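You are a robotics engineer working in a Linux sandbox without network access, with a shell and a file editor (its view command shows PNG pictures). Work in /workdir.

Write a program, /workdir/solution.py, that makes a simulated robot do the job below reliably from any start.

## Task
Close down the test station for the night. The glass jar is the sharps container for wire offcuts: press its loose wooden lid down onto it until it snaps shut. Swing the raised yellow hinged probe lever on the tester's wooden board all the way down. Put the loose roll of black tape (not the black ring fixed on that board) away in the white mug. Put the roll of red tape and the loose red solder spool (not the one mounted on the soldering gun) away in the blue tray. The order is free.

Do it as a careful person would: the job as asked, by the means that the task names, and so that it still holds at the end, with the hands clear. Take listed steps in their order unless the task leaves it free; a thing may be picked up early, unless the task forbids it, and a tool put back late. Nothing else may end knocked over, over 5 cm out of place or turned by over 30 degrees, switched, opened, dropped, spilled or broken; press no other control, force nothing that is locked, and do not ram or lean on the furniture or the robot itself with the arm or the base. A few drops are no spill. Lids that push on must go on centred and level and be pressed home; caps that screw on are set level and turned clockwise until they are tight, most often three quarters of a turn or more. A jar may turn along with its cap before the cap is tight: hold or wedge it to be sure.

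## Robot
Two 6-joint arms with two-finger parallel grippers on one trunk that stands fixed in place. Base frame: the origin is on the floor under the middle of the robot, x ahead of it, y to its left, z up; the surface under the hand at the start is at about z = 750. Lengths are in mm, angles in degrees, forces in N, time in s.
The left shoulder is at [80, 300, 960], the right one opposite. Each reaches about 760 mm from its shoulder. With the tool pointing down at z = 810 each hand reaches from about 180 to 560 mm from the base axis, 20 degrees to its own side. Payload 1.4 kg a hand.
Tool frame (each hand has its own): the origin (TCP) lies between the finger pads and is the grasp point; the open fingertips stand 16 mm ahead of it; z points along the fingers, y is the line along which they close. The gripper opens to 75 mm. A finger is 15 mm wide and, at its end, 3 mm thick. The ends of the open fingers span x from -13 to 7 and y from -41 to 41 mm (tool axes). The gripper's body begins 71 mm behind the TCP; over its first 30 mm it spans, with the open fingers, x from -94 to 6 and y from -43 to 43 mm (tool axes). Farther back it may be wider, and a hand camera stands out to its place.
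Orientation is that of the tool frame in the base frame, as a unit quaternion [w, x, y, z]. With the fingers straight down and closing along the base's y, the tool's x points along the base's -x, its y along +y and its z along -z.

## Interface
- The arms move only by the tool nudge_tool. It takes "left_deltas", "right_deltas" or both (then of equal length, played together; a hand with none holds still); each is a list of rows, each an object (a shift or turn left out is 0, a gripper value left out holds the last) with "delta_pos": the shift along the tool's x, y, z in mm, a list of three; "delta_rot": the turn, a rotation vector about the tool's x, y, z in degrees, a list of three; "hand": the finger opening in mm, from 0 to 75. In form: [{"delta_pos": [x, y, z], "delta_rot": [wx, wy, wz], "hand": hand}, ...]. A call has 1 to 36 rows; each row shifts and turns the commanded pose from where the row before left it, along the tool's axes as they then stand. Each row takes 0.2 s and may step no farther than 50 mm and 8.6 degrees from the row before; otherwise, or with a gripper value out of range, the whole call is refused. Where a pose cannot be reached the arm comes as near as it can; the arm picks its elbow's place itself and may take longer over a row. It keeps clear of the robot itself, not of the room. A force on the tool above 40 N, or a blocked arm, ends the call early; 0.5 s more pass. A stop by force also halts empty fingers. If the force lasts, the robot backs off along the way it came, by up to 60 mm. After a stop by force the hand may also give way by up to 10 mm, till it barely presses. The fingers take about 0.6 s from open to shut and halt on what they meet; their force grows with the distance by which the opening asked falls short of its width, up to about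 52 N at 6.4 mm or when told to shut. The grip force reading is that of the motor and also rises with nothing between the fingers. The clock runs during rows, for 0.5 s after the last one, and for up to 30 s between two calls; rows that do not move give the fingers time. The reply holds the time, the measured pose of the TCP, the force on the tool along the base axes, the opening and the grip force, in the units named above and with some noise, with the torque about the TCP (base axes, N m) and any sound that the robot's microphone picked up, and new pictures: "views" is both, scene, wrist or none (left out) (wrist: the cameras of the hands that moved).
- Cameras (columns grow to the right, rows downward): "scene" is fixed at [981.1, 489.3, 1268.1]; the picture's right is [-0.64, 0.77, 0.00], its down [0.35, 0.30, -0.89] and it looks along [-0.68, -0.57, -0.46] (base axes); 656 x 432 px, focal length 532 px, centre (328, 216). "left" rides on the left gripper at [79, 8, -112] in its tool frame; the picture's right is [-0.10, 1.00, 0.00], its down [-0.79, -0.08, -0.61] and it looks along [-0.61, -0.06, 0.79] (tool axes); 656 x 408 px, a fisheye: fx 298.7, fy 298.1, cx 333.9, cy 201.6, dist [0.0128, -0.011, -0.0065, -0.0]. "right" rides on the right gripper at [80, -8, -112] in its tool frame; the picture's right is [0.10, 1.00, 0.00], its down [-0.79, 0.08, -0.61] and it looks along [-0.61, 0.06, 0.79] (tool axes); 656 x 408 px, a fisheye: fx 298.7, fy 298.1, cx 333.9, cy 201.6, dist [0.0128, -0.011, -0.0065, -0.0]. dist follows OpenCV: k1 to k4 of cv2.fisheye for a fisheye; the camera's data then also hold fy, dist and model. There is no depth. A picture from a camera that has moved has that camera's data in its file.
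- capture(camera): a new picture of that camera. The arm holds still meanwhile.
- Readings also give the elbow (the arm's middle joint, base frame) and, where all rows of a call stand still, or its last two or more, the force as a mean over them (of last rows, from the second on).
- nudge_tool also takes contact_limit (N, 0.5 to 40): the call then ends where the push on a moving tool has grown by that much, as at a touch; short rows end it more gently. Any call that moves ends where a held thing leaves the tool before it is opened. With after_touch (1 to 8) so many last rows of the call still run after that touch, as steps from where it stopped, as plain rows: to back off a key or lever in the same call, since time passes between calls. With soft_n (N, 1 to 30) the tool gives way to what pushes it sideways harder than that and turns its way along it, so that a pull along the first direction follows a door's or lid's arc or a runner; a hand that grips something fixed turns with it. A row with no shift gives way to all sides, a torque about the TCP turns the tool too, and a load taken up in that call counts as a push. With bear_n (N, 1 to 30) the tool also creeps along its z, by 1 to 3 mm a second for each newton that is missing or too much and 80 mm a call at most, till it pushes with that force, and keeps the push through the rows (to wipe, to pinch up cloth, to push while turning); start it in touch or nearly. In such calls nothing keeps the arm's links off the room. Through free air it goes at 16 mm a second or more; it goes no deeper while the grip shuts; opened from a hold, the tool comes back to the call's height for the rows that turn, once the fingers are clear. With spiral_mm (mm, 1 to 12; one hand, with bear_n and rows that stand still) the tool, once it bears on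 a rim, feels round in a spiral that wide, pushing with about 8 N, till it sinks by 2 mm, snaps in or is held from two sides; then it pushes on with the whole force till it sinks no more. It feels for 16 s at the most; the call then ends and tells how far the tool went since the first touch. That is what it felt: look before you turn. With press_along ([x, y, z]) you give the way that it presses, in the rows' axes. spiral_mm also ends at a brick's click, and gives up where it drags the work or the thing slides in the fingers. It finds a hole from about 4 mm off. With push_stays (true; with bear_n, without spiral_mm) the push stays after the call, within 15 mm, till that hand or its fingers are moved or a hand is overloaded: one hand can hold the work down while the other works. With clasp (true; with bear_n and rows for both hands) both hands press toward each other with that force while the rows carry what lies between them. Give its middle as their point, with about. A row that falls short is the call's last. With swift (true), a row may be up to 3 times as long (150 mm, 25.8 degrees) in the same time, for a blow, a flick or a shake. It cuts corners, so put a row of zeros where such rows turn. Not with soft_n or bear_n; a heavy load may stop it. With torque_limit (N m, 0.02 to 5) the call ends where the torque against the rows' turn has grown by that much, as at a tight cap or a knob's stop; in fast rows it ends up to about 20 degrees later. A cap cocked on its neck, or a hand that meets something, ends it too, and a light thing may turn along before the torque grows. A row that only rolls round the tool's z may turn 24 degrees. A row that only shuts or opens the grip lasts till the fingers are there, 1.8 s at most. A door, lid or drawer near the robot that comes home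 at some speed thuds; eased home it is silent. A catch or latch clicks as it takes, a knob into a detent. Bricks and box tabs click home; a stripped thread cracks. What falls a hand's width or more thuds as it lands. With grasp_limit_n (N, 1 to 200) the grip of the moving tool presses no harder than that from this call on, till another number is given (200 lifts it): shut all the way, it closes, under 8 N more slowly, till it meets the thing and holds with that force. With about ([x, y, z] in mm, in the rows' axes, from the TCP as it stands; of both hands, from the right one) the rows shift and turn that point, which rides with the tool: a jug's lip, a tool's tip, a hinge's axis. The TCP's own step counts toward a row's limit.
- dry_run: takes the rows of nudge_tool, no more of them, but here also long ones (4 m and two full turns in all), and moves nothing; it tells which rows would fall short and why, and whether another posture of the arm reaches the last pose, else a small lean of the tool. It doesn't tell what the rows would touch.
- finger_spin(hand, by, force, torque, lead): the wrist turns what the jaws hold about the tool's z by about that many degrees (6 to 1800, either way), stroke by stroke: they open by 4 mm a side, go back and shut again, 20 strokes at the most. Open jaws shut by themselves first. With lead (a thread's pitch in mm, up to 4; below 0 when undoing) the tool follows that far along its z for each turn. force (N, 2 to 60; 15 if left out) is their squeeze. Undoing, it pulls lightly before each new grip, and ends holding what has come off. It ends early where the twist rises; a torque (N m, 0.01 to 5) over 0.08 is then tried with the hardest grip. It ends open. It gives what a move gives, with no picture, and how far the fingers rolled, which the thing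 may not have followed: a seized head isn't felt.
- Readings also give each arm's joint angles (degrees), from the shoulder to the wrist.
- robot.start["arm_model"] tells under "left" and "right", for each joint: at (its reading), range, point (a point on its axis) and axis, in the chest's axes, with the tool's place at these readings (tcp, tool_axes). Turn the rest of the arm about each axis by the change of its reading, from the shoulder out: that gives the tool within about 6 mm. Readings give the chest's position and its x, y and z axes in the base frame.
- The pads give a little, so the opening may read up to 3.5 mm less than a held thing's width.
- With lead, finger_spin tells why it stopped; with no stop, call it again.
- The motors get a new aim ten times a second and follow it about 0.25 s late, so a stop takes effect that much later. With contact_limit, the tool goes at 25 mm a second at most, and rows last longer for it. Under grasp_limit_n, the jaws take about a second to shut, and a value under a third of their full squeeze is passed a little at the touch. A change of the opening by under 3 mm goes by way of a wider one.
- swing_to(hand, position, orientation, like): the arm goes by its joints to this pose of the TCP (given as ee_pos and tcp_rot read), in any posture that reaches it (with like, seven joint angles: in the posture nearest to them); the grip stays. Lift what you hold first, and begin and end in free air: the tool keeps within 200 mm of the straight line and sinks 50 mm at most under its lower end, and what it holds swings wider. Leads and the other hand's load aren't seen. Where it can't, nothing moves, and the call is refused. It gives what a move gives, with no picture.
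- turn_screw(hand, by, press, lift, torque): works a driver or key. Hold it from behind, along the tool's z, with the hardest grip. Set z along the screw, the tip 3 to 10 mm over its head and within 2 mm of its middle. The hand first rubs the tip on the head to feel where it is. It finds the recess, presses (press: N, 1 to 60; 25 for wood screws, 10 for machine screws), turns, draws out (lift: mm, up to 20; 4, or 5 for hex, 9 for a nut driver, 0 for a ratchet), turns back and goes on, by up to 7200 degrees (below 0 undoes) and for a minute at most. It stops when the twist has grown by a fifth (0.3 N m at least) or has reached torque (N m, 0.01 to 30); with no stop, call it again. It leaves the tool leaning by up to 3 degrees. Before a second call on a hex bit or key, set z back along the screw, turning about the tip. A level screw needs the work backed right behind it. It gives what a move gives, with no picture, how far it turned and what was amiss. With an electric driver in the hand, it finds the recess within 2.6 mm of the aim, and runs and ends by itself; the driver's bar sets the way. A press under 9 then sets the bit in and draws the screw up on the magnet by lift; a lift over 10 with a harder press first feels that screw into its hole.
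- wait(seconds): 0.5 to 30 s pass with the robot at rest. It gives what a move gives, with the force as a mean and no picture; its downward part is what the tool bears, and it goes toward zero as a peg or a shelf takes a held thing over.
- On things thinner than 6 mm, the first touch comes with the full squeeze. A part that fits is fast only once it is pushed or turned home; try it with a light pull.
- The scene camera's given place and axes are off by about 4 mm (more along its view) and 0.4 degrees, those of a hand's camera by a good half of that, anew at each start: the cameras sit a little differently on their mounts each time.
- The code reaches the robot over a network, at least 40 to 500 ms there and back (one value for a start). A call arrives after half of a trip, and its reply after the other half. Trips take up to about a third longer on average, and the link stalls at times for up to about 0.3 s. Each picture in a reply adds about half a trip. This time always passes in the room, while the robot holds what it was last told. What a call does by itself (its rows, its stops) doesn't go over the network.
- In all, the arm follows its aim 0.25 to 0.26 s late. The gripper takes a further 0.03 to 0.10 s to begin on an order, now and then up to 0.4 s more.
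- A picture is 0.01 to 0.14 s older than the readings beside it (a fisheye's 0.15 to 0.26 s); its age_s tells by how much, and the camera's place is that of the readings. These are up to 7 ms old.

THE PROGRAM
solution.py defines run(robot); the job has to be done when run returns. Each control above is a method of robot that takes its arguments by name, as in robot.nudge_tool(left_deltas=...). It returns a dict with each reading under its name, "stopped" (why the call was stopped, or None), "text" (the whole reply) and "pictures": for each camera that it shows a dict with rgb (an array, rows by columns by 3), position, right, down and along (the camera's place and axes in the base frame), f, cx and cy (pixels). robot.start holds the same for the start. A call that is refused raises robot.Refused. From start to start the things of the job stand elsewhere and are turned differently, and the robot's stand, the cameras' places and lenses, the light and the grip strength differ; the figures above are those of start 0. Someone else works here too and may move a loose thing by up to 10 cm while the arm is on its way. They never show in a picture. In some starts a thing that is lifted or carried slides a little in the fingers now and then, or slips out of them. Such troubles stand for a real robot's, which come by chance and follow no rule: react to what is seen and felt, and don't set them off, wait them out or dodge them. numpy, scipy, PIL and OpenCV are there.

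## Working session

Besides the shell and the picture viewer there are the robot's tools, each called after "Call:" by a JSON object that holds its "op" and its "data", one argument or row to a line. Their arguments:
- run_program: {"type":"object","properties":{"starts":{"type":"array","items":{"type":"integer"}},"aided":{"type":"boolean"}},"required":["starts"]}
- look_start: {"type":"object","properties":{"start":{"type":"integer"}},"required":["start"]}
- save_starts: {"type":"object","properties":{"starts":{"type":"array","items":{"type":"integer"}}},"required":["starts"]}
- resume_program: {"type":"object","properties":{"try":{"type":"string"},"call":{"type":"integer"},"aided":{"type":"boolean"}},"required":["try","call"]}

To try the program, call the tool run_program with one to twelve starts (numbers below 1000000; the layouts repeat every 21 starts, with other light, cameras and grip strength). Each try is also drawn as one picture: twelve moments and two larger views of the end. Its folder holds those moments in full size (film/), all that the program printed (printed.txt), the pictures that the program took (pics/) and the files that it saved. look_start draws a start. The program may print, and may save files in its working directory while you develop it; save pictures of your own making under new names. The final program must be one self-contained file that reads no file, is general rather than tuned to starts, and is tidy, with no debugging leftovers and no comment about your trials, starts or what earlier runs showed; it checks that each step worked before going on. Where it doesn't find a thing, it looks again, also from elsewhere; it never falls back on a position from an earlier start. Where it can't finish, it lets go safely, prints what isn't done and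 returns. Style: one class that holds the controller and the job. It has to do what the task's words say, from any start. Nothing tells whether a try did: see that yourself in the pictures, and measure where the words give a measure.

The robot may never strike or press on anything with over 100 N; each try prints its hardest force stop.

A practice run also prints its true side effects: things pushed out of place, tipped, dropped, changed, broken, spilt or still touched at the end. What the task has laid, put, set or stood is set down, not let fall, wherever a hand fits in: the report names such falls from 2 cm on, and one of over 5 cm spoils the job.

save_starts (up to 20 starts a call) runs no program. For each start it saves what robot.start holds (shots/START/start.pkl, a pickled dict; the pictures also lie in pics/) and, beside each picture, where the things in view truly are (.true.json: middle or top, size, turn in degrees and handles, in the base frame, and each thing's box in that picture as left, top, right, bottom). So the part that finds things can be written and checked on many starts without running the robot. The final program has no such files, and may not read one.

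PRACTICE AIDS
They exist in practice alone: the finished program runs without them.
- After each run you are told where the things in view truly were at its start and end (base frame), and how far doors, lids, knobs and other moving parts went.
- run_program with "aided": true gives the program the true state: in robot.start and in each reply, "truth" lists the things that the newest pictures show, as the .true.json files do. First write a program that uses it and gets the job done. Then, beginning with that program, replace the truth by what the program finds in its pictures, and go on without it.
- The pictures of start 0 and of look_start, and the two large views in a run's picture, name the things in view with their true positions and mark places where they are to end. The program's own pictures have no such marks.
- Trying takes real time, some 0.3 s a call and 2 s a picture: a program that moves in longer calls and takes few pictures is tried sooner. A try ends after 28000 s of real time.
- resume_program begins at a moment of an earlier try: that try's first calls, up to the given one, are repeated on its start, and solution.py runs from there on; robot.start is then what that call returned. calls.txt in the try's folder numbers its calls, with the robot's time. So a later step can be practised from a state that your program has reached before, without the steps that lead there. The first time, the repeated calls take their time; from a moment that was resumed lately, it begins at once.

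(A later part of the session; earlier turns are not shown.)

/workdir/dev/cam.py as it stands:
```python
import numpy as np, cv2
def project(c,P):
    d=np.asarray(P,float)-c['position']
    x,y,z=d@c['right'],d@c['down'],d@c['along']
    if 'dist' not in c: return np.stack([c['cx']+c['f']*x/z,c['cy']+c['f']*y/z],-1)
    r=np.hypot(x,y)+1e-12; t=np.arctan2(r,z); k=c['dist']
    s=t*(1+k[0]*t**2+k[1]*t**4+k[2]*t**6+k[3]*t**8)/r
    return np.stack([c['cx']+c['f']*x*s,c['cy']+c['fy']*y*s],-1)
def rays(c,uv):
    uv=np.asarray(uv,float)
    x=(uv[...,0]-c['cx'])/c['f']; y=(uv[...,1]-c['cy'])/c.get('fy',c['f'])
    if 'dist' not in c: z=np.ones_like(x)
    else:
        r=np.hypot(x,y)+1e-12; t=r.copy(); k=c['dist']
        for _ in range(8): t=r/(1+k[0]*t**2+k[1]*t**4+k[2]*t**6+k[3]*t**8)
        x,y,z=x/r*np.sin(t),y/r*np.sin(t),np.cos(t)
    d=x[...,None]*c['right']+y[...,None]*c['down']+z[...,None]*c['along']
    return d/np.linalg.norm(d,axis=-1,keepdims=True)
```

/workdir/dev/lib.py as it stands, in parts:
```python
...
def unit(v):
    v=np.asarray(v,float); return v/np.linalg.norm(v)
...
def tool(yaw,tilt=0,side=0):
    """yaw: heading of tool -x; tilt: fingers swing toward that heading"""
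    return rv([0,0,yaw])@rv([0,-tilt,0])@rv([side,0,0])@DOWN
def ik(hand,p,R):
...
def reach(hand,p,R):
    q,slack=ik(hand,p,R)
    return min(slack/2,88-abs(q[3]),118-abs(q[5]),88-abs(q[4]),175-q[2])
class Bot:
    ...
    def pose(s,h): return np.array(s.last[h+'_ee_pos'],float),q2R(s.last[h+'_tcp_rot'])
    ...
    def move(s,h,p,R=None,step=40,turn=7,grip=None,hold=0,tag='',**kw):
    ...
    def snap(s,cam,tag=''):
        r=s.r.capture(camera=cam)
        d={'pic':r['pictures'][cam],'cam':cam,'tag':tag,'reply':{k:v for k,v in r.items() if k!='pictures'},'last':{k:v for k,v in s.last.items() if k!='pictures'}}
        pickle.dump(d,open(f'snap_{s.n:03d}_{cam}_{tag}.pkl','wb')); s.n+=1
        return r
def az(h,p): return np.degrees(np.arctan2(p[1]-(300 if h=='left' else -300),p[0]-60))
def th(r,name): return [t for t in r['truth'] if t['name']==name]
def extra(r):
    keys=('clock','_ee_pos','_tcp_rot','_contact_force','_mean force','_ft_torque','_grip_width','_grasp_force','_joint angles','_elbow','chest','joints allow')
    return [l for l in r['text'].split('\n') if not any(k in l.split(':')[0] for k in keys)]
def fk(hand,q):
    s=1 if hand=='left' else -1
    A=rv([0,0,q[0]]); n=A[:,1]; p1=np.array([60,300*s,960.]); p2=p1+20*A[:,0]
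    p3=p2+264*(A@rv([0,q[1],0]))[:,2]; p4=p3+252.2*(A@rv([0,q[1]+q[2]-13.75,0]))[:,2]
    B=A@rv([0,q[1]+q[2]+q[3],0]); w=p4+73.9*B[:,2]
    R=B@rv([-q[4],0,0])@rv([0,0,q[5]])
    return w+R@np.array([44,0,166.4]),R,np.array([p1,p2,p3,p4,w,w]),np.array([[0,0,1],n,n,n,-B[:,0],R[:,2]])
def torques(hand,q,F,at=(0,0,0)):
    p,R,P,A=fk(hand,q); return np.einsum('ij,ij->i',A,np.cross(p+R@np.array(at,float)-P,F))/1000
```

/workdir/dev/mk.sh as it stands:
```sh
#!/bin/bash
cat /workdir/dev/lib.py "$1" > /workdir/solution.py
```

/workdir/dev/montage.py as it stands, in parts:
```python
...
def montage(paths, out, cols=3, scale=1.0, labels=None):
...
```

```bash
cd /workdir && cat > dev/e3.py <<'E'
K=np.array([80,80,80,10,10,10.])
def run(robot):
    b=Bot(robot); h='right'
    lid=np.array(th(robot.start,'lid')[0]['centre']); jar=np.array(th(robot.start,'glass storage jar')[0]['centre'])
    hi=unit((lid-jar)*[1,1,0]); T=np.array([2,0,16.])
    P=jar+hi*25; R=tool(az(h,P),20); tip=R@T
    P[2]=900
    b.move(h,b.cmd[h][0]*[1,1,0]+[0,0,940],tool(0,15),grip=0)
    b.move(h,P-tip,R)
    P[2]=855
    b.move(h,P-tip,R,step=5)
    for F in (4,8,12,16,20,24,28,32,36):
        p,Rm=b.pose(h); P[2]=(p+Rm@T)[2]
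        q=ik(h,P-tip,R)[0]
        qc=q+np.degrees(torques(h,q,[0,0,-F],T)/K)
        pc,Rc=fk(h,qc)[:2]
        r=b.move(h,pc,Rc,step=5,hold=2,views='scene')
        p,Rm=b.pose(h)
        t=th(r,'lid')[0]; print('   F',F,t['centre'],t['tilt'],th(r,'glass storage jar')[0]['centre'],r[h+'_mean force'],extra(r),'tip',p+Rm@T-P*[1,1,0],'dq',ik(h,p,Rm)[0]-qc,q-qc)
        if r['stopped']: break
    b.move(h,P-tip,R,step=10)
    b.move(h,b.cmd[h][0]+[0,0,60]); r=b.snap('scene'); print(th(r,'lid')); b.snap(h,'lid')
E
dev/mk.sh dev/e3.py
```

```text
(no output)
```

Call:
{"op": "run_program", "data": {
  "starts": [1],
  "aided": true
}}

```text
start 1: the program crashed; ended at 20 s after 11 calls; force stops 0; side effects: parts tub/cap is still touched; picture: runs/006_start1/film.png
truly, at the start (base frame, mm): glass storage jar middle [495.0, -28.0, 792.0], turned -135.0 degrees; probe lever middle [534.0, -246.0, 823.0], turned to 95.0 degrees (shut 0.0, open 95.0); insulating tape middle [571.0, 159.0, 759.0], turned -49.0 degrees; mug middle [615.0, 37.0, 797.0], turned 151.0 degrees; solder spool middle [453.0, 99.0, 764.0], turned -76.0 degrees; blue tray middle [333.0, -101.0, 765.0], turned -139.0 degrees; insulating tape middle [372.0, 49.0, 759.0], turned -125.0 degrees; led tester cord middle [514.0, -343.0, 776.0]; kitchen scale middle [226.0, -247.0, 759.0], turned -135.0 degrees; fume fan cord middle [576.0, -314.0, 761.0]; led tester plug middle [516.0, -460.0, 787.0], turned -135.0 degrees; fume fan plug middle [445.0, -530.0, 787.0], turned -135.0 degrees; test button middle [625.0, -206.0, 817.0], slid to -0.0 (shut 0.0, open 4.0); soldering gun plug middle [455.0, 125.0, 665.0], turned -135.0 degrees; lid middle [492.0, -32.0, 844.0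], turned -135.0 degrees; gun power switch middle [664.0, 307.0, 786.0], slid to 8.0 (shut 0.0, open 8.0)
truly, at the end (base frame, mm): glass storage jar middle [495.0, -28.0, 792.0], turned -135.0 degrees; probe lever middle [534.0, -246.0, 823.0], turned to 95.0 degrees (shut 0.0, open 95.0); insulating tape middle [571.0, 159.0, 759.0], turned -49.0 degrees; mug middle [615.0, 37.0, 797.0], turned 151.0 degrees; solder spool middle [453.0, 99.0, 764.0], turned -76.0 degrees; blue tray middle [333.0, -101.0, 765.0], turned -139.0 degrees; insulating tape middle [372.0, 49.0, 759.0], turned -125.0 degrees; lid middle [492.0, -31.0, 843.0], turned -135.0 degrees; short wire middle [499.0, -32.0, 756.0], turned -135.0 degrees; short wire middle [491.0, -24.0, 756.0], turned -135.0 degrees; short wire middle [504.0, -37.0, 756.0], turned -135.0 degrees; test button middle [625.0, -206.0, 817.0], slid to -0.0 (shut 0.0, open 4.0); voltage dial middle [660.0, -177.0, 820.0], turned to 0.0 degrees (shut -40.0, open 40.0); tester power switch middle [700.0, -134.0, 818.0], slid to 0.0 (shut 0.0, open 12.0); soldering gun plug middle [455.0, 125.0, 665.0], turned -135.0 degrees; gun power switch middle [664.0, 307.0, 786.0], slid to 8.0 (shut 0.0, open 8.0)
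truly, parts that move: probe lever turns from 0 (shut) to 95 (open) degrees: 95 at the start, 95 to 95 on the way, 95 at the end; test button slides from 0 (shut) to 4 (open) mm: -0 at the start, -0 to -0 on the way, -0 at the end; gun power switch slides from 0 (shut) to 8 (open) mm: 8 at the start, 8 to 8 on the way, 8 at the end; voltage dial turns from -40 (shut) to 40 (open) degrees: 0 at the start, 0 to 0 on the way, 0 at the end; tester power switch slides from 0 (shut) to 12 (open) mm: 0 at the start, 0 to 0 on the way, 0 at the end
  0. ] F[0.7 1.1 8.8] w0.0 g39.1 stop=None
   F 8 [491.0, -32.0, 847.0] 0 [495.0, -28.0, 792.0] [2.22, 1.7, 8.53] [] tip [ -4.4  -3.7 858.8] dq [ 0.  -2.7 -1.6 -0.9 -0.3 -0.1] [ 0.  -2.7 -1.7 -2.  -0.  -0. ]
[10.9]  right cmd[448.  -67.2 830. ] err[24.6 13.9 43.5] rot[ 4.  -7.2  0. ] F[-3.2 -1.1 10.4] w0.0 g38.4 stop=None
   F 12 [491.0, -32.0, 846.0] 0 [495.0, -28.0, 792.0] [-3.07, -1.7, 11.12] [] tip [ -4.6  -3.7 857.7] dq [ 0.  -4.  -2.5 -1.7 -0.3 -0.1] [ 0.  -4.  -2.5 -3.1  0.   0. ]
[12.7]  right cmd[437.4 -73.6 815.6] err[34.9 20.1 57.1] rot[  5.6 -10.    0.2] F[-3.8 -0.4 15.9] w0.0 g38.4 stop=None
   F 16 [491.0, -32.0, 846.0] 0 [495.0, -28.0, 792.0] [-3.42, -1.5, 15.75] [] tip [ -4.9  -3.9 856.9] dq [ 0.1 -5.4 -3.3 -2.7 -0.4 -0.2] [ 0.  -5.4 -3.4 -4.1  0.   0. ]
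[14.5]  right cmd[426.4 -80.1 802.3] err[45.5 26.2 69.7] rot[  7.2 -12.8   0.2] F[-0.8  0.1 21. ] w0.0 g38.3 stop=None
   F 20 [491.0, -32.0, 846.0] 1 [495.0, -28.0, 792.0] [-0.59, 0.04, 20.8] [] tip [ -5.3  -4.3 856.2] dq [ 0.  -6.9 -4.  -3.8 -0.4 -0.2] [ 0.  -6.7 -4.2 -5.1  0.   0. ]
[16.3]  right cmd[415.1 -86.9 789.9] err[54.7 31.5 79.7] rot[  8.6 -15.    0.2] F[-1.1 -1.2 24.1] w0.0 g37.5 stop=None
   F 24 [491.0, -32.0, 846.0] 1 [495.0, -28.0, 792.0] [-1.07, -0.44, 24.0] [] tip [ -7.5  -5.9 853.8] dq [-0.  -8.2 -4.5 -4.5 -0.3 -0.2] [ 0.  -8.1 -5.  -6.1  0.   0. ]
[18.1]  right cmd[403.2 -94.1 776.6] err[65.  38.1 87.6] rot[  9.7 -17.2   0.2] F[-0.2  1.8 27.4] w0.0 g38.3 stop=None
   F 28 [491.0, -32.0, 846.0] 1 [495.0, -28.0, 792.0] [-0.21, 0.34, 27.68] [] tip [ -9.3  -6.7 848.3] dq [ 0.1 -9.1 -5.6 -5.  -0.5 -0.1] [ 0.  -9.4 -5.9 -7.1  0.   0. ]
[19.7]  right cmd[ 390.2 -101.9  761.5] err[ 86.2  50.9 114.5] rot[ 13.  -22.4   0.2] F[ 0.5 -1.   2. ] w0.0 g38.8 stop=stopped in row 6 (right hand): the arm was blocked (hand on something outside); the commanded pose is now the measured one
Traceback (most recent call last):
  File "solution.py", line 99, in run
    t=th(r,'lid')[0]; print('   F',F,t['centre'],t['tilt'],th(r,'glass storage jar')[0]['centre'],r[h+'_mean force'],extra(r),'tip',p+Rm@T-P*[1,1,0],'dq',ik(h,p,Rm)[0]-qc,q-qc)
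                                                                                                  ~^^^^^^^^^^^^^^^^^
KeyError: 'right_mean force'
```

```bash
cd /workdir && cat > dev/e3.py <<'E'
K=np.array([80,80,80,12,12,12.])
def run(robot):
    b=Bot(robot); h='right'
    lid=np.array(th(robot.start,'lid')[0]['centre']); jar=np.array(th(robot.start,'glass storage jar')[0]['centre'])
    hi=unit((lid-jar)*[1,1,0]); T=np.array([2,0,16.])
    P=jar+hi*70; R=tool(az(h,P),20); tip=R@T
    P[2]=900
    b.show=lambda *a:None
    def rep(r,tag):
        p,Rm=b.pose(h); t=th(r,'lid')[0]; j=th(r,'glass storage jar')[0]
        print(tag,t['centre'],t['tilt'],j['centre'],j['tilt'],r.get(h+'_mean force'),extra(r),'tip',p+Rm@T-jar*[1,1,0])
    b.move(h,b.cmd[h][0]*[1,1,0]+[0,0,940],tool(0,15),grip=0)
    b.move(h,P-tip,R)
    P[2]=842
    b.move(h,P-tip,R,step=10)
    for d in (60,56,53,50,47,44,41,38,35):
        P=jar+hi*d; P[2]=842
        rep(b.move(h,P-tip,R,step=2,hold=2,views='scene'),f'd{d}')
    b.snap(h,'lid')
    P=jar+hi*60; P[2]=842; b.move(h,P-tip,R,step=10); P[2]=890; rep(b.move(h,P-tip,R,views='scene'),'up'); b.snap(h,'lid')
    P=jar+hi*8; P[2]=890; b.move(h,P-tip,R); P[2]=848; b.move(h,P-tip,R,step=5)
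    for F in (4,8,12,16,20,24):
        p,Rm=b.pose(h); P[2]=(p+Rm@T)[2]
        q=ik(h,P-tip,R)[0]
        qc=q+np.degrees(torques(h,q,[0,0,-F],T)/K)
        pc,Rc=fk(h,qc)[:2]
        r=b.move(h,pc,Rc,step=5,hold=2,views='scene'); rep(r,f'F{F}')
        if r['stopped']: b.cmd[h]=b.pose(h); break
    b.move(h,P-tip,R,step=10)
    b.move(h,b.cmd[h][0]+[0,0,60]); r=b.snap('scene'); print(th(r,'lid')); b.snap(h,'lid')
E
dev/mk.sh dev/e3.py
```

```text
(no output)
```

Call:
{"op": "run_program", "data": {
  "starts": [1],
  "aided": true
}}

```text
start 1: the program ran to its end; ended at 39 s after 28 calls; force stops 0; side effects: none; picture: runs/007_start1/film.png
truly, at the start (base frame, mm): glass storage jar middle [495.0, -28.0, 792.0], turned -135.0 degrees; probe lever middle [534.0, -246.0, 823.0], turned to 95.0 degrees (shut 0.0, open 95.0); insulating tape middle [571.0, 159.0, 759.0], turned -49.0 degrees; mug middle [615.0, 37.0, 797.0], turned 151.0 degrees; solder spool middle [453.0, 99.0, 764.0], turned -76.0 degrees; blue tray middle [333.0, -101.0, 765.0], turned -139.0 degrees; insulating tape middle [372.0, 49.0, 759.0], turned -125.0 degrees; led tester cord middle [514.0, -343.0, 776.0]; kitchen scale middle [226.0, -247.0, 759.0], turned -135.0 degrees; fume fan cord middle [576.0, -314.0, 761.0]; led tester plug middle [516.0, -460.0, 787.0], turned -135.0 degrees; fume fan plug middle [445.0, -530.0, 787.0], turned -135.0 degrees; test button middle [625.0, -206.0, 817.0], slid to -0.0 (shut 0.0, open 4.0); soldering gun plug middle [455.0, 125.0, 665.0], turned -135.0 degrees; lid middle [492.0, -32.0, 844.0], turned -135.0 degrees; gun power switch middle [664.0, 307.0, 786.0], slid to 8.0 (shut 0.0, open 8.0)
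truly, at the end (base frame, mm): glass storage jar middle [505.0, -16.0, 792.0], turned -134.0 degrees; probe lever middle [534.0, -246.0, 823.0], turned to 95.0 degrees (shut 0.0, open 95.0); insulating tape middle [571.0, 159.0, 759.0], turned -49.0 degrees; mug middle [615.0, 37.0, 797.0], turned 151.0 degrees; solder spool middle [453.0, 99.0, 764.0], turned -76.0 degrees; blue tray middle [333.0, -101.0, 765.0], turned -139.0 degrees; insulating tape middle [372.0, 49.0, 759.0], turned -125.0 degrees; lid middle [502.0, -18.0, 842.0], turned -133.0 degrees; short wire middle [509.0, -20.0, 756.0], turned -134.0 degrees; short wire middle [500.0, -11.0, 756.0], turned -134.0 degrees; short wire middle [513.0, -24.0, 756.0], turned -134.0 degrees; test button middle [625.0, -206.0, 817.0], slid to -0.0 (shut 0.0, open 4.0); voltage dial middle [660.0, -177.0, 820.0], turned to 0.0 degrees (shut -40.0, open 40.0); tester power switch middle [700.0, -134.0, 818.0], slid to 0.0 (shut 0.0, open 12.0); soldering gun plug middle [455.0, 125.0, 665.0], turned -135.0 degrees; gun power switch middle [664.0, 307.0, 786.0], slid to 8.0 (shut 0.0, open 8.0)
truly, parts that move: probe lever turns from 0 (shut) to 95 (open) degrees: 95 at the start, 95 to 95 on the way, 95 at the end; test button slides from 0 (shut) to 4 (open) mm: -0 at the start, -0 to -0 on the way, -0 at the end; gun power switch slides from 0 (shut) to 8 (open) mm: 8 at the start, 8 to 8 on the way, 8 at the end; voltage dial turns from -40 (shut) to 40 (open) degrees: 0 at the start, 0 to 0 on the way, 0 at the end; tester power switch slides from 0 (shut) to 12 (open) mm: 0 at the start, 0 to 0 on the way, 0 at the end
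d60 [492.0, -32.0, 844.0] 19 [495.0, -28.0, 792.0] 0 [-5.08, -3.47, -0.3] [] tip [-35.5 -49.3 844.8]
d56 [492.0, -32.0, 844.0] 19 [495.0, -28.0, 792.0] 0 [-6.63, -4.51, -0.21] [] tip [-33.7 -46.7 845.5]
d53 [492.0, -32.0, 844.0] 19 [495.0, -28.0, 792.0] 0 [-6.38, -4.71, 0.15] [] tip [-33.9 -46.8 845.5]
d50 [493.0, -31.0, 844.0] 18 [496.0, -28.0, 792.0] 0 [-6.45, -4.84, 0.27] [] tip [-32.7 -46.4 845.1]
d47 [495.0, -29.0, 844.0] 17 [498.0, -26.0, 792.0] 0 [-6.93, -5.17, 0.36] [] tip [-31.1 -44.6 844.5]
d44 [497.0, -26.0, 844.0] 17 [500.0, -23.0, 792.0] 0 [-5.26, -4.32, 0.23] [] tip [-28.4 -42.1 844.3]
d41 [499.0, -24.0, 844.0] 16 [501.0, -21.0, 792.0] 0 [-5.53, -4.46, 0.72] [] tip [-26.5 -40.3 844.1]
d38 [501.0, -20.0, 844.0] 16 [503.0, -18.0, 792.0] 0 [-4.88, -4.55, -0.33] [] tip [-25.  -37.3 844.2]
d35 [502.0, -18.0, 844.0] 16 [505.0, -16.0, 792.0] 0 [-5.66, -4.65, -0.05] [] tip [-23.  -35.  844.3]
up [502.0, -18.0, 842.0] 12 [505.0, -16.0, 792.0] 0 None [] tip [-37.4 -49.3 882.7]
F4 [502.0, -18.0, 843.0] 11 [505.0, -16.0, 792.0] 0 [-4.81, -3.3, 1.96] [] tip [ -1.5  -5.7 859.2]
F8 [502.0, -18.0, 842.0] 11 [505.0, -16.0, 792.0] 0 [-3.38, -2.25, 6.59] [] tip [ -1.4  -5.6 858.4]
F12 [502.0, -18.0, 842.0] 11 [505.0, -16.0, 792.0] 0 [-3.38, -2.18, 9.95] [] tip [ -2.   -6.1 857.6]
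F16 [502.0, -18.0, 842.0] 11 [505.0, -16.0, 792.0] 0 [-0.57, -0.26, 15.48] [] tip [ -2.5  -6.1 856.7]
F20 [502.0, -18.0, 842.0] 11 [505.0, -16.0, 792.0] 0 [-1.33, -1.9, 19.09] [] tip [ -3.2  -6.5 855.4]
F24 [502.0, -18.0, 842.0] 11 [505.0, -16.0, 792.0] 0 [-2.71, -1.35, 22.98] [] tip [ -4.8  -8.2 853. ]
[{'name': 'lid', 'centre': [502.0, -18.0, 842.0], 'size': [90.0, 90.0, 25.0], 'yaw': -133.0, 'tilt': 11, 'foot_top_z': [821.0, 864.0]}]
```

```bash
cd /workdir && cat >> dev/cam.py <<'E'
def rect(c,centre,ex,ey,half,res,gamma=1):
    a,b=np.meshgrid(np.arange(-half[0],half[0],res),np.arange(-half[1],half[1],res))
    uv=project(c,np.asarray(centre,float)+a[...,None]*np.asarray(ex,float)+b[...,None]*np.asarray(ey,float)).astype(np.float32)
    im=cv2.remap(c['rgb'][...,::-1].copy(),uv[...,0],uv[...,1],cv2.INTER_CUBIC)
    return (255*(im/255.)**gamma).astype('uint8')
def look(c,centre,half,res):
    d=np.asarray(centre,float)-c['position']; d/=np.linalg.norm(d); ex=np.cross(d,[0,0,1.]); ex/=np.linalg.norm(ex)
    return rect(c,centre,ex,np.cross(d,ex),half,res)
E
cat > dev/e4.py <<'E'
def run(robot):
    b=Bot(robot); b.show=lambda *a:None
    lid=np.array(th(robot.start,'lid')[0]['centre'])
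    h='left'
    b.move(h,b.cmd[h][0]*[1,1,0]+[0,0,940],tool(0,15))
    for p,yaw,tilt in (([470,0,925],-45,45),([470,0,900],-45,50)):
        R=tool(yaw,tilt); print(reach(h,p,R))
        b.move(h,p,R); b.snap(h,'side')
    b.move(h,[350,280,950],tool(0,15))
    h='right'
    b.move(h,b.cmd[h][0]*[1,1,0]+[0,0,940],tool(0,15))
    for p,yaw,tilt in (([470,-55,925],45,45),([470,-55,900],45,55)):
        R=tool(yaw,tilt); print(reach(h,p,R))
        b.move(h,p,R); b.snap(h,'side')
E
dev/mk.sh dev/e4.py
```

```text
(no output)
```

Call:
{"op": "run_program", "data": {
  "starts": [1],
  "aided": true
}}

```text
start 1: the program ran to its end; ended at 11 s after 11 calls; force stops 0; side effects: none; picture: runs/008_start1/film.png
truly, at the start (base frame, mm): glass storage jar middle [495.0, -28.0, 792.0], turned -135.0 degrees; probe lever middle [534.0, -246.0, 823.0], turned to 95.0 degrees (shut 0.0, open 95.0); insulating tape middle [571.0, 159.0, 759.0], turned -49.0 degrees; mug middle [615.0, 37.0, 797.0], turned 151.0 degrees; solder spool middle [453.0, 99.0, 764.0], turned -76.0 degrees; blue tray middle [333.0, -101.0, 765.0], turned -139.0 degrees; insulating tape middle [372.0, 49.0, 759.0], turned -125.0 degrees; led tester cord middle [514.0, -343.0, 776.0]; kitchen scale middle [226.0, -247.0, 759.0], turned -135.0 degrees; fume fan cord middle [576.0, -314.0, 761.0]; led tester plug middle [516.0, -460.0, 787.0], turned -135.0 degrees; fume fan plug middle [445.0, -530.0, 787.0], turned -135.0 degrees; test button middle [625.0, -206.0, 817.0], slid to -0.0 (shut 0.0, open 4.0); soldering gun plug middle [455.0, 125.0, 665.0], turned -135.0 degrees; lid middle [492.0, -32.0, 844.0], turned -135.0 degrees; gun power switch middle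 [664.0, 307.0, 786.0], slid to 8.0 (shut 0.0, open 8.0)
truly, at the end (base frame, mm): glass storage jar middle [495.0, -28.0, 792.0], turned -135.0 degrees; probe lever middle [534.0, -246.0, 823.0], turned to 95.0 degrees (shut 0.0, open 95.0); insulating tape middle [571.0, 159.0, 759.0], turned -49.0 degrees; mug middle [615.0, 37.0, 797.0], turned 151.0 degrees; solder spool middle [453.0, 99.0, 764.0], turned -76.0 degrees; blue tray middle [333.0, -101.0, 765.0], turned -139.0 degrees; insulating tape middle [372.0, 49.0, 759.0], turned -125.0 degrees; lid middle [492.0, -32.0, 844.0], turned -135.0 degrees; short wire middle [491.0, -24.0, 756.0], turned -135.0 degrees; short wire middle [499.0, -32.0, 756.0], turned -135.0 degrees; short wire middle [503.0, -37.0, 756.0], turned -135.0 degrees; test button middle [625.0, -206.0, 817.0], slid to -0.0 (shut 0.0, open 4.0); voltage dial middle [660.0, -177.0, 820.0], turned to 0.0 degrees (shut -40.0, open 40.0); tester power switch middle [700.0, -134.0, 818.0], slid to 0.0 (shut 0.0, open 12.0); fume fan cord middle [576.0, -314.0, 761.0]; led tester cord middle [514.0, -343.0, 776.0]
truly, parts that move: probe lever turns from 0 (shut) to 95 (open) degrees: 95 at the start, 95 to 95 on the way, 95 at the end; test button slides from 0 (shut) to 4 (open) mm: -0 at the start, -0 to -0 on the way, -0 at the end; gun power switch slides from 0 (shut) to 8 (open) mm: 8 at the start, 8 to 8 on the way, 8 at the end; voltage dial turns from -40 (shut) to 40 (open) degrees: 0 at the start, 0 to 0 on the way, 0 at the end; tester power switch slides from 0 (shut) to 12 (open) mm: 0 at the start, 0 to 0 on the way, 0 at the end
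63.9008799856978
69.05182534311331
70.87565884510136
55.986730081891395
```

```bash
cd /workdir && python3 - <<'E'
import sys,glob; sys.path.insert(0,'/workdir/dev')
from lib import *; from cam import *; from montage import *
ims=[]
for f in sorted(glob.glob('/workdir/runs/008_start1/snap*.pkl')):
    c=pickle.load(open(f,'rb'))['pic']; ims.append(look(c,[495,-28,835],(70,50),.17))
montage(ims,'/workdir/dev/z.png',2)
E
```

```text
(no output)
```

View /workdir/dev/z.png

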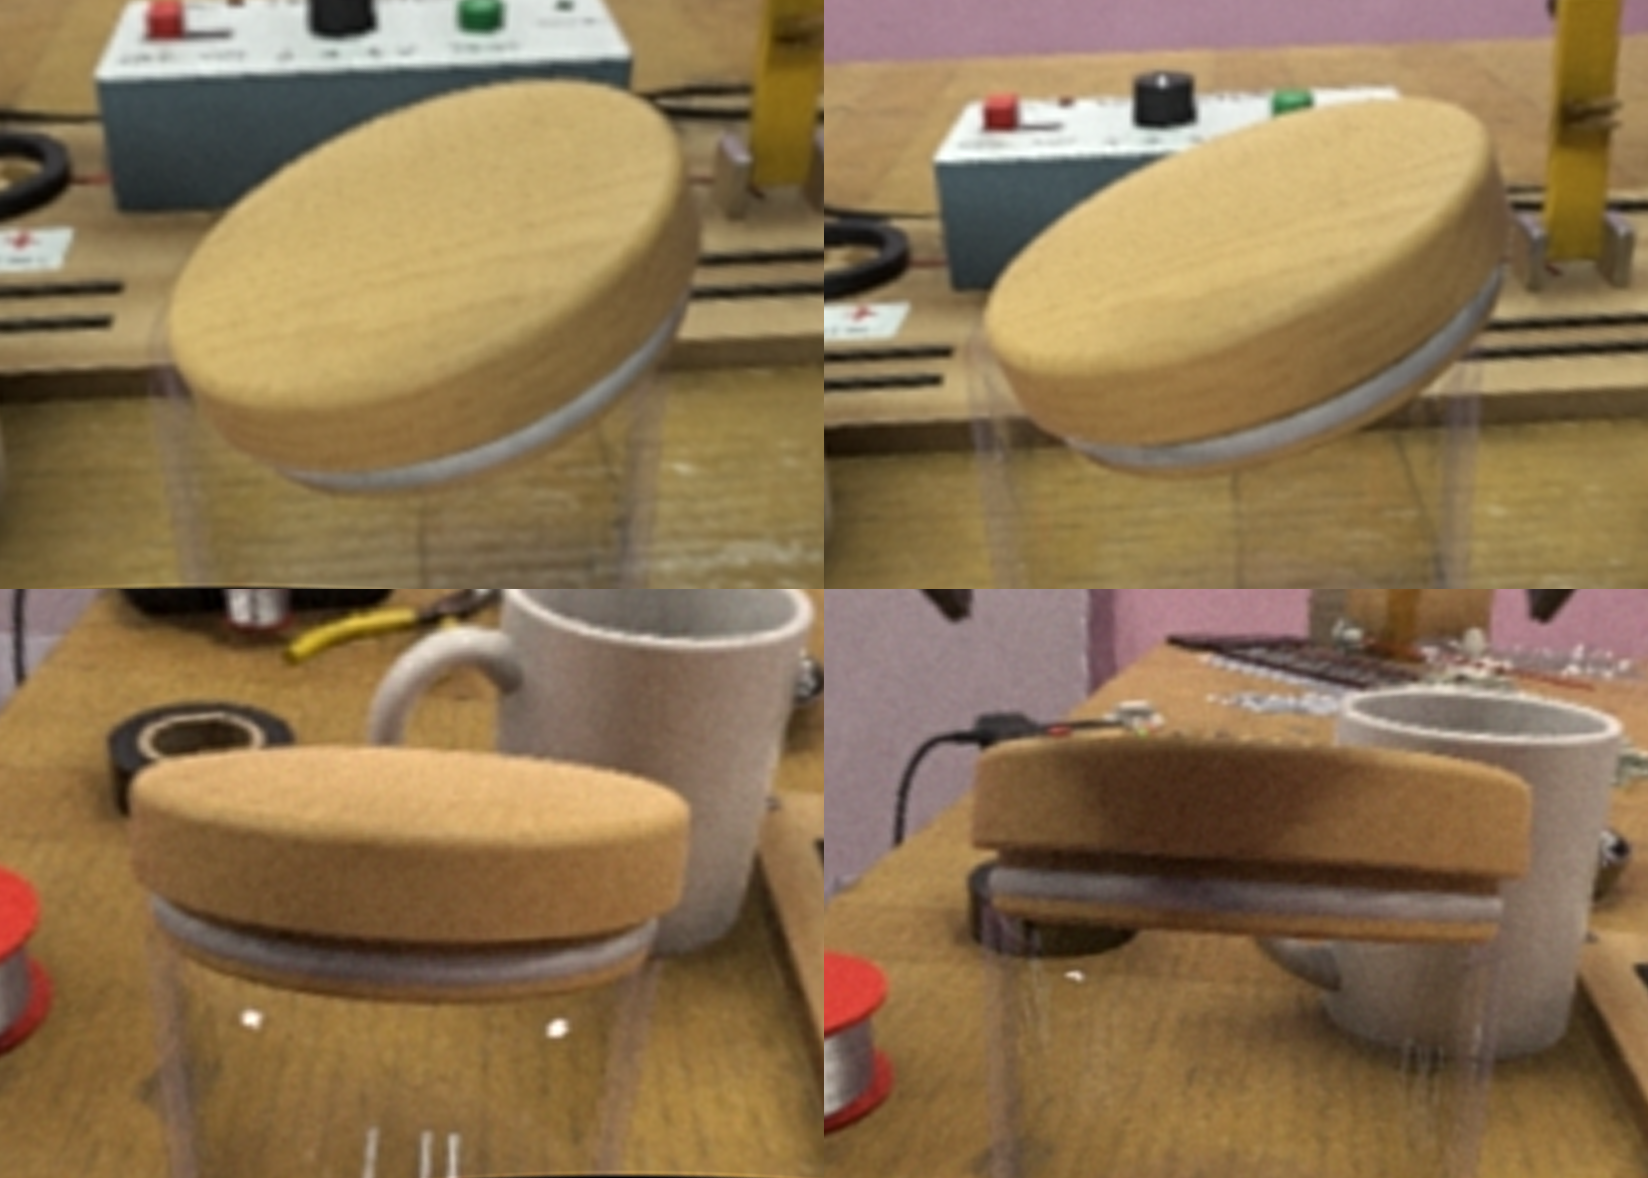

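```bash
cd /workdir && cat > dev/e3.py <<'E'
K=np.array([80,80,80,12,12,12.])
def run(robot):
    b=Bot(robot); h='right'
    lid=np.array(th(robot.start,'lid')[0]['centre']); jar=np.array(th(robot.start,'glass storage jar')[0]['centre'])
    hi=unit([-1,-1,0]); T=np.array([2,0,16.])
    P=jar+hi*36+[-4,4,0]; R=tool(az(h,P),20); tip=R@T
    P[2]=900
    b.show=lambda *a:None
    def rep(r,tag):
        p,Rm=b.pose(h); t=th(r,'lid')[0]; j=th(r,'glass storage jar')[0]
        print(tag,t['centre'],t['tilt'],j['centre'],j['tilt'],r.get(h+'_mean force'),extra(r),'tip',p+Rm@T-jar*[1,1,0])
    b.move(h,b.cmd[h][0]*[1,1,0]+[0,0,940],tool(0,15),grip=0)
    b.move(h,P-tip,R)
    P[2]=858
    rep(b.move(h,P-tip,R,step=5,views='scene'),'down')
    def press(F,tag):
        p,Rm=b.pose(h); P[2]=(p+Rm@T)[2]
        q=ik(h,P-tip,R)[0]
        qc=q+np.degrees(torques(h,q,[0,0,-F],T)/K)
        pc,Rc=fk(h,qc)[:2]
        r=b.move(h,pc,Rc,step=4,hold=2,views='scene'); rep(r,tag)
    press(4,'F4'); press(4,'F4'); b.snap(h,'lid')
    for d in range(8):
        P-=hi*3; press(4,f'drag{d}')
    b.snap(h,'lid')
    P=jar+hi*8+[-4,4,0]; P[2]=890; b.move(h,b.cmd[h][0]+[0,0,45],R); rep(b.move(h,P-tip,R,views='scene'),'up'); P[2]=845; b.move(h,P-tip,R,step=5)
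    for F in (4,8,12,16,20,24): press(F,f'F{F}')
    b.move(h,P-tip,R,step=10)
    b.move(h,b.cmd[h][0]+[0,0,60]); r=b.snap('scene'); print(th(r,'lid')); b.snap(h,'lid')
E
dev/mk.sh dev/e3.py
```

```text
(no output)
```

Call:
{"op": "run_program", "data": {
  "starts": [1],
  "aided": true
}}

```text
start 1: the program ran to its end; ended at 39 s after 28 calls; force stops 0; side effects: none; picture: runs/009_start1/film.png
truly, at the start (base frame, mm): glass storage jar middle [495.0, -28.0, 792.0], turned -135.0 degrees; probe lever middle [534.0, -246.0, 823.0], turned to 95.0 degrees (shut 0.0, open 95.0); insulating tape middle [571.0, 159.0, 759.0], turned -49.0 degrees; mug middle [615.0, 37.0, 797.0], turned 151.0 degrees; solder spool middle [453.0, 99.0, 764.0], turned -76.0 degrees; blue tray middle [333.0, -101.0, 765.0], turned -139.0 degrees; insulating tape middle [372.0, 49.0, 759.0], turned -125.0 degrees; led tester cord middle [514.0, -343.0, 776.0]; kitchen scale middle [226.0, -247.0, 759.0], turned -135.0 degrees; fume fan cord middle [576.0, -314.0, 761.0]; led tester plug middle [516.0, -460.0, 787.0], turned -135.0 degrees; fume fan plug middle [445.0, -530.0, 787.0], turned -135.0 degrees; test button middle [625.0, -206.0, 817.0], slid to -0.0 (shut 0.0, open 4.0); soldering gun plug middle [455.0, 125.0, 665.0], turned -135.0 degrees; lid middle [492.0, -32.0, 844.0], turned -135.0 degrees; gun power switch middle [664.0, 307.0, 786.0], slid to 8.0 (shut 0.0, open 8.0)
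truly, at the end (base frame, mm): glass storage jar middle [495.0, -28.0, 792.0], turned -135.0 degrees; probe lever middle [534.0, -246.0, 823.0], turned to 95.0 degrees (shut 0.0, open 95.0); insulating tape middle [571.0, 159.0, 759.0], turned -49.0 degrees; mug middle [615.0, 37.0, 797.0], turned 151.0 degrees; solder spool middle [453.0, 99.0, 764.0], turned -76.0 degrees; blue tray middle [333.0, -101.0, 765.0], turned -139.0 degrees; insulating tape middle [372.0, 49.0, 759.0], turned -125.0 degrees; lid middle [493.0, -31.0, 842.0], turned -136.0 degrees; short wire middle [491.0, -24.0, 756.0], turned -135.0 degrees; short wire middle [500.0, -32.0, 756.0], turned -135.0 degrees; short wire middle [504.0, -36.0, 756.0], turned -135.0 degrees; test button middle [625.0, -206.0, 817.0], slid to -0.0 (shut 0.0, open 4.0); voltage dial middle [660.0, -177.0, 820.0], turned to 0.0 degrees (shut -40.0, open 40.0); tester power switch middle [700.0, -134.0, 818.0], slid to 0.0 (shut 0.0, open 12.0); soldering gun plug middle [455.0, 125.0, 665.0], turned -135.0 degrees; gun power switch middle [664.0, 307.0, 786.0], slid to 8.0 (shut 0.0, open 8.0)
truly, parts that move: probe lever turns from 0 (shut) to 95 (open) degrees: 95 at the start, 95 to 95 on the way, 95 at the end; test button slides from 0 (shut) to 4 (open) mm: -0 at the start, -0 to -0 on the way, -0 at the end; gun power switch slides from 0 (shut) to 8 (open) mm: 8 at the start, 8 to 8 on the way, 8 at the end; voltage dial turns from -40 (shut) to 40 (open) degrees: 0 at the start, 0 to 0 on the way, 0 at the end; tester power switch slides from 0 (shut) to 12 (open) mm: 0 at the start, 0 to 0 on the way, 0 at the end
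down [492.0, -32.0, 843.0] 13 [495.0, -28.0, 792.0] 0 None [] tip [-28.9 -20.8 865.2]
F4 [491.0, -32.0, 847.0] 0 [495.0, -28.0, 792.0] 0 [-5.04, -3.14, 0.88] [] tip [-33.1 -24.  859.8]
F4 [491.0, -32.0, 847.0] 0 [495.0, -28.0, 792.0] 0 [0.79, 0.72, 4.57] [] tip [-33.1 -24.  859.6]
drag0 [491.0, -32.0, 847.0] 0 [495.0, -28.0, 792.0] 0 [-6.47, -3.99, 3.03] [] tip [-33.2 -23.5 859.5]
drag1 [491.0, -32.0, 847.0] 0 [495.0, -28.0, 792.0] 0 [-6.68, -4.58, 3.51] [] tip [-33.3 -23.  859.5]
drag2 [491.0, -32.0, 847.0] 0 [495.0, -28.0, 792.0] 0 [-7.13, -4.45, 3.82] [] tip [-33.3 -22.7 859.4]
drag3 [492.0, -32.0, 847.0] 0 [495.0, -28.0, 792.0] 0 [-6.51, -4.59, 3.57] [] tip [-32.  -21.2 859.4]
drag4 [492.0, -32.0, 846.0] 2 [495.0, -28.0, 792.0] 0 [-8.72, -5.43, 3.29] [] tip [-30.  -19.8 859.9]
drag5 [493.0, -30.0, 843.0] 9 [495.0, -28.0, 792.0] 0 [-6.42, -4.73, 3.45] [] tip [-25.6 -15.8 860.7]
drag6 [493.0, -30.0, 843.0] 9 [495.0, -28.0, 792.0] 0 [-6.92, -4.76, 2.62] [] tip [-23.  -14.1 860.3]
drag7 [493.0, -30.0, 843.0] 9 [495.0, -28.0, 792.0] 0 [-6.66, -4.96, 2.44] [] tip [-19.8 -10.7 859.9]
up [493.0, -30.0, 843.0] 9 [495.0, -28.0, 792.0] 0 None [] tip [ -7.7  -2.  896.8]
F4 [493.0, -30.0, 843.0] 10 [495.0, -28.0, 792.0] 0 [-3.98, -2.4, 1.79] [] tip [ -6.4  -0.1 856.9]
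F8 [493.0, -30.0, 843.0] 10 [495.0, -28.0, 792.0] 0 [-3.42, -2.0, 6.06] [] tip [ -6.8  -0.8 855.9]
F12 [493.0, -30.0, 843.0] 10 [495.0, -28.0, 792.0] 0 [-3.88, -2.29, 10.42] [] tip [ -7.   -1.4 854.9]
F16 [493.0, -30.0, 842.0] 10 [495.0, -28.0, 792.0] 0 [-0.22, -0.54, 15.58] [] tip [ -7.9  -0.9 854.2]
F20 [493.0, -31.0, 842.0] 10 [495.0, -28.0, 792.0] 0 [-1.9, -1.13, 19.45] [] tip [ -9.   -1.6 853.1]
F24 [493.0, -31.0, 842.0] 11 [495.0, -28.0, 792.0] 0 [-2.41, -1.48, 22.67] [] tip [-10.   -3.3 850.4]
[{'name': 'lid', 'centre': [493.0, -31.0, 842.0], 'size': [90.0, 90.0, 25.0], 'yaw': -136.0, 'tilt': 12, 'foot_top_z': [821.0, 864.0]}]
```

```bash
cd /workdir && python3 - <<'E'
import sys,glob; sys.path.insert(0,'/workdir/dev')
from lib import *; from cam import *; from montage import *
ims=[]
for f in sorted(glob.glob('/workdir/runs/009_start1/snap*right*.pkl'))[:2]:
    c=pickle.load(open(f,'rb'))['pic']; ims.append(look(c,[475,-48,850],(60,40),.2))
for f in sorted(glob.glob('/workdir/runs/009_start1/pics/*scene.png'))[2:10:6]:
    ims.append(cv2.resize(cv2.imread(f)[215:295,230:350],None,fx=5,fy=5,interpolation=cv2.INTER_CUBIC))
montage(ims,'/workdir/dev/z.png',2)
E
```

```text
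(no output)
```

View /workdir/dev/z.png

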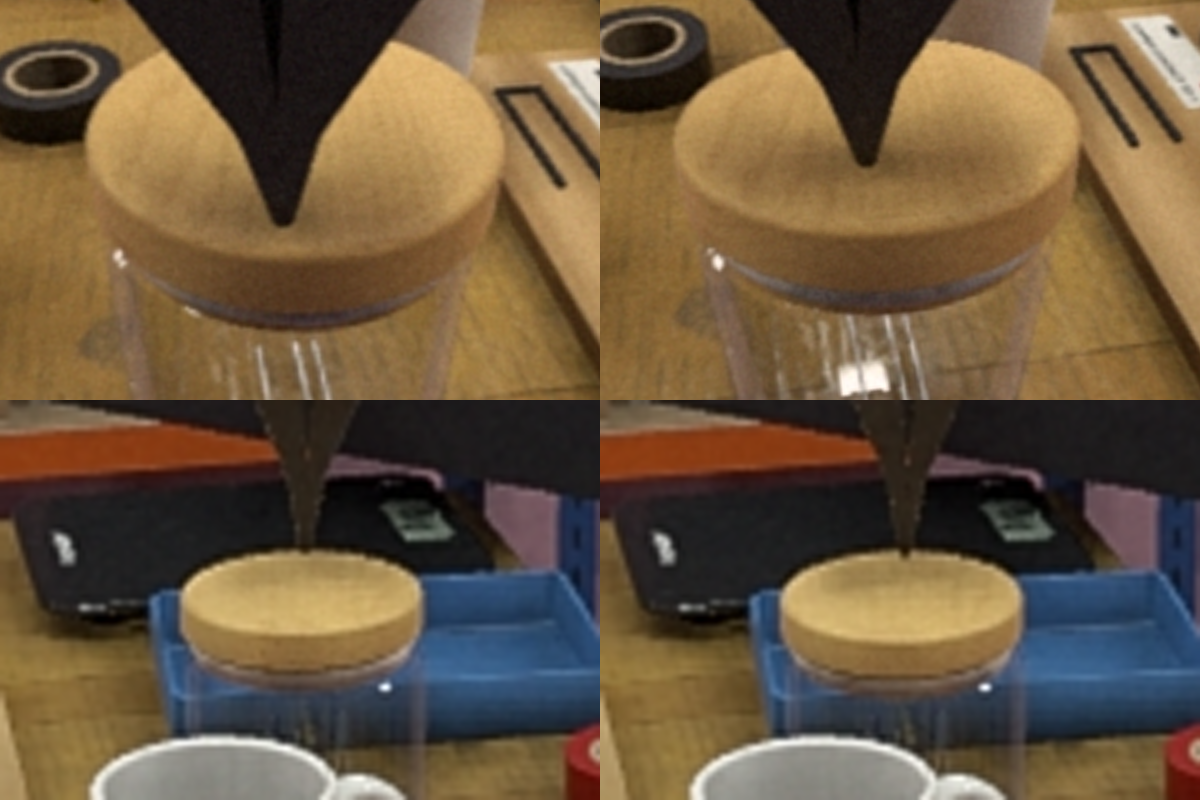

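```bash
cd /workdir && sed -i 's/P=jar+hi\*36+\[-4,4,0\]/P=jar+hi*45+[-4,4,0]/' dev/e3.py && dev/mk.sh dev/e3.py
```

```text
(no output)
```

Call:
{"op": "run_program", "data": {
  "starts": [1],
  "aided": true
}}

```text
start 1: the program ran to its end; ended at 40 s after 28 calls; force stops 0; side effects: none; picture: runs/010_start1/film.png
truly, at the start (base frame, mm): glass storage jar middle [495.0, -28.0, 792.0], turned -135.0 degrees; probe lever middle [534.0, -246.0, 823.0], turned to 95.0 degrees (shut 0.0, open 95.0); insulating tape middle [571.0, 159.0, 759.0], turned -49.0 degrees; mug middle [615.0, 37.0, 797.0], turned 151.0 degrees; solder spool middle [453.0, 99.0, 764.0], turned -76.0 degrees; blue tray middle [333.0, -101.0, 765.0], turned -139.0 degrees; insulating tape middle [372.0, 49.0, 759.0], turned -125.0 degrees; led tester cord middle [514.0, -343.0, 776.0]; kitchen scale middle [226.0, -247.0, 759.0], turned -135.0 degrees; fume fan cord middle [576.0, -314.0, 761.0]; led tester plug middle [516.0, -460.0, 787.0], turned -135.0 degrees; fume fan plug middle [445.0, -530.0, 787.0], turned -135.0 degrees; test button middle [625.0, -206.0, 817.0], slid to -0.0 (shut 0.0, open 4.0); soldering gun plug middle [455.0, 125.0, 665.0], turned -135.0 degrees; lid middle [492.0, -32.0, 844.0], turned -135.0 degrees; gun power switch middle [664.0, 307.0, 786.0], slid to 8.0 (shut 0.0, open 8.0)
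truly, at the end (base frame, mm): glass storage jar middle [504.0, -22.0, 792.0], turned -135.0 degrees; probe lever middle [534.0, -246.0, 823.0], turned to 95.0 degrees (shut 0.0, open 95.0); insulating tape middle [571.0, 159.0, 759.0], turned -49.0 degrees; mug middle [615.0, 37.0, 797.0], turned 151.0 degrees; solder spool middle [453.0, 99.0, 764.0], turned -76.0 degrees; blue tray middle [333.0, -101.0, 765.0], turned -139.0 degrees; insulating tape middle [372.0, 49.0, 759.0], turned -125.0 degrees; lid middle [504.0, -22.0, 837.0], turned -135.0 degrees; short wire middle [500.0, -18.0, 756.0], turned -135.0 degrees; short wire middle [508.0, -27.0, 756.0], turned -135.0 degrees; short wire middle [512.0, -31.0, 756.0], turned -135.0 degrees; test button middle [625.0, -206.0, 817.0], slid to -0.0 (shut 0.0, open 4.0); voltage dial middle [660.0, -177.0, 820.0], turned to 0.0 degrees (shut -40.0, open 40.0); tester power switch middle [700.0, -134.0, 818.0], slid to 0.0 (shut 0.0, open 12.0); soldering gun plug middle [455.0, 125.0, 665.0], turned -135.0 degrees; gun power switch middle [664.0, 307.0, 786.0], slid to 8.0 (shut 0.0, open 8.0)
truly, parts that move: probe lever turns from 0 (shut) to 95 (open) degrees: 95 at the start, 95 to 95 on the way, 95 at the end; test button slides from 0 (shut) to 4 (open) mm: -0 at the start, -0 to -0 on the way, -0 at the end; gun power switch slides from 0 (shut) to 8 (open) mm: 8 at the start, 8 to 8 on the way, 8 at the end; voltage dial turns from -40 (shut) to 40 (open) degrees: 0 at the start, 0 to 0 on the way, 0 at the end; tester power switch slides from 0 (shut) to 12 (open) mm: 0 at the start, 0 to 0 on the way, 0 at the end
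down [492.0, -31.0, 843.0] 13 [495.0, -28.0, 792.0] 0 None [] tip [-35.8 -26.8 865.4]
F4 [492.0, -32.0, 846.0] 1 [495.0, -28.0, 792.0] 0 [-0.16, 0.04, 1.41] [] tip [-42.4 -31.4 857.6]
F4 [492.0, -32.0, 847.0] 0 [495.0, -28.0, 792.0] 0 [2.84, 2.08, 6.69] [] tip [-43.  -31.5 856.7]
drag0 [492.0, -32.0, 847.0] 0 [495.0, -28.0, 792.0] 0 [-6.78, -3.97, 3.6] [] tip [-42.9 -31.1 856.6]
drag1 [492.0, -32.0, 847.0] 0 [495.0, -28.0, 792.0] 0 [-7.92, -5.04, 4.1] [] tip [-42.8 -31.  856.6]
drag2 [495.0, -28.0, 838.0] 0 [495.0, -28.0, 792.0] 0 [-3.63, -2.29, 1.63] [] tip [-40.1 -28.  848.8]
drag3 [495.0, -28.0, 839.0] 3 [495.0, -28.0, 792.0] 0 [-3.66, -2.81, 4.79] [] tip [-39.9 -28.  846.8]
drag4 [497.0, -27.0, 839.0] 2 [496.0, -28.0, 792.0] 0 [-7.89, -4.77, 4.67] [] tip [-38.7 -27.  846.3]
drag5 [499.0, -26.0, 839.0] 2 [498.0, -26.0, 792.0] 0 [-7.14, -4.81, 5.0] [] tip [-36.7 -25.2 846.7]
drag6 [501.0, -25.0, 839.0] 2 [500.0, -25.0, 792.0] 0 [-6.94, -4.74, 4.68] [] tip [-35.  -24.  846.5]
drag7 [505.0, -22.0, 839.0] 2 [504.0, -22.0, 792.0] 0 [-7.08, -5.75, 4.5] [] tip [-31.3 -21.1 846.6]
up [504.0, -22.0, 838.0] 0 [504.0, -22.0, 792.0] 0 None [] tip [ -7.6  -3.2 895.3]
F4 [504.0, -22.0, 838.0] 0 [504.0, -22.0, 792.0] 0 [-4.57, -3.86, 1.93] [] tip [ -9.   -1.3 851.3]
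F8 [504.0, -22.0, 837.0] 0 [504.0, -22.0, 792.0] 0 [0.23, -0.07, 7.49] ['heard: snap'] tip [ -9.5  -2.4 849.1]
F12 [504.0, -22.0, 837.0] 0 [504.0, -22.0, 792.0] 0 [0.51, 0.15, 12.31] [] tip [ -9.8  -2.5 848.3]
F16 [504.0, -22.0, 837.0] 0 [504.0, -22.0, 792.0] 0 [0.54, -0.27, 16.27] [] tip [-10.4  -2.6 847.3]
F20 [504.0, -22.0, 837.0] 1 [504.0, -22.0, 792.0] 0 [0.7, 0.35, 20.85] [] tip [-10.6  -3.3 846.5]
F24 [504.0, -22.0, 837.0] 1 [504.0, -22.0, 792.0] 0 [0.48, -0.18, 24.34] [] tip [-12.7  -4.3 844. ]
[{'name': 'lid', 'centre': [504.0, -22.0, 837.0], 'size': [90.0, 90.0, 25.0], 'yaw': -135.0, 'tilt': 0, 'foot_top_z': [824.0, 850.0]}]
```

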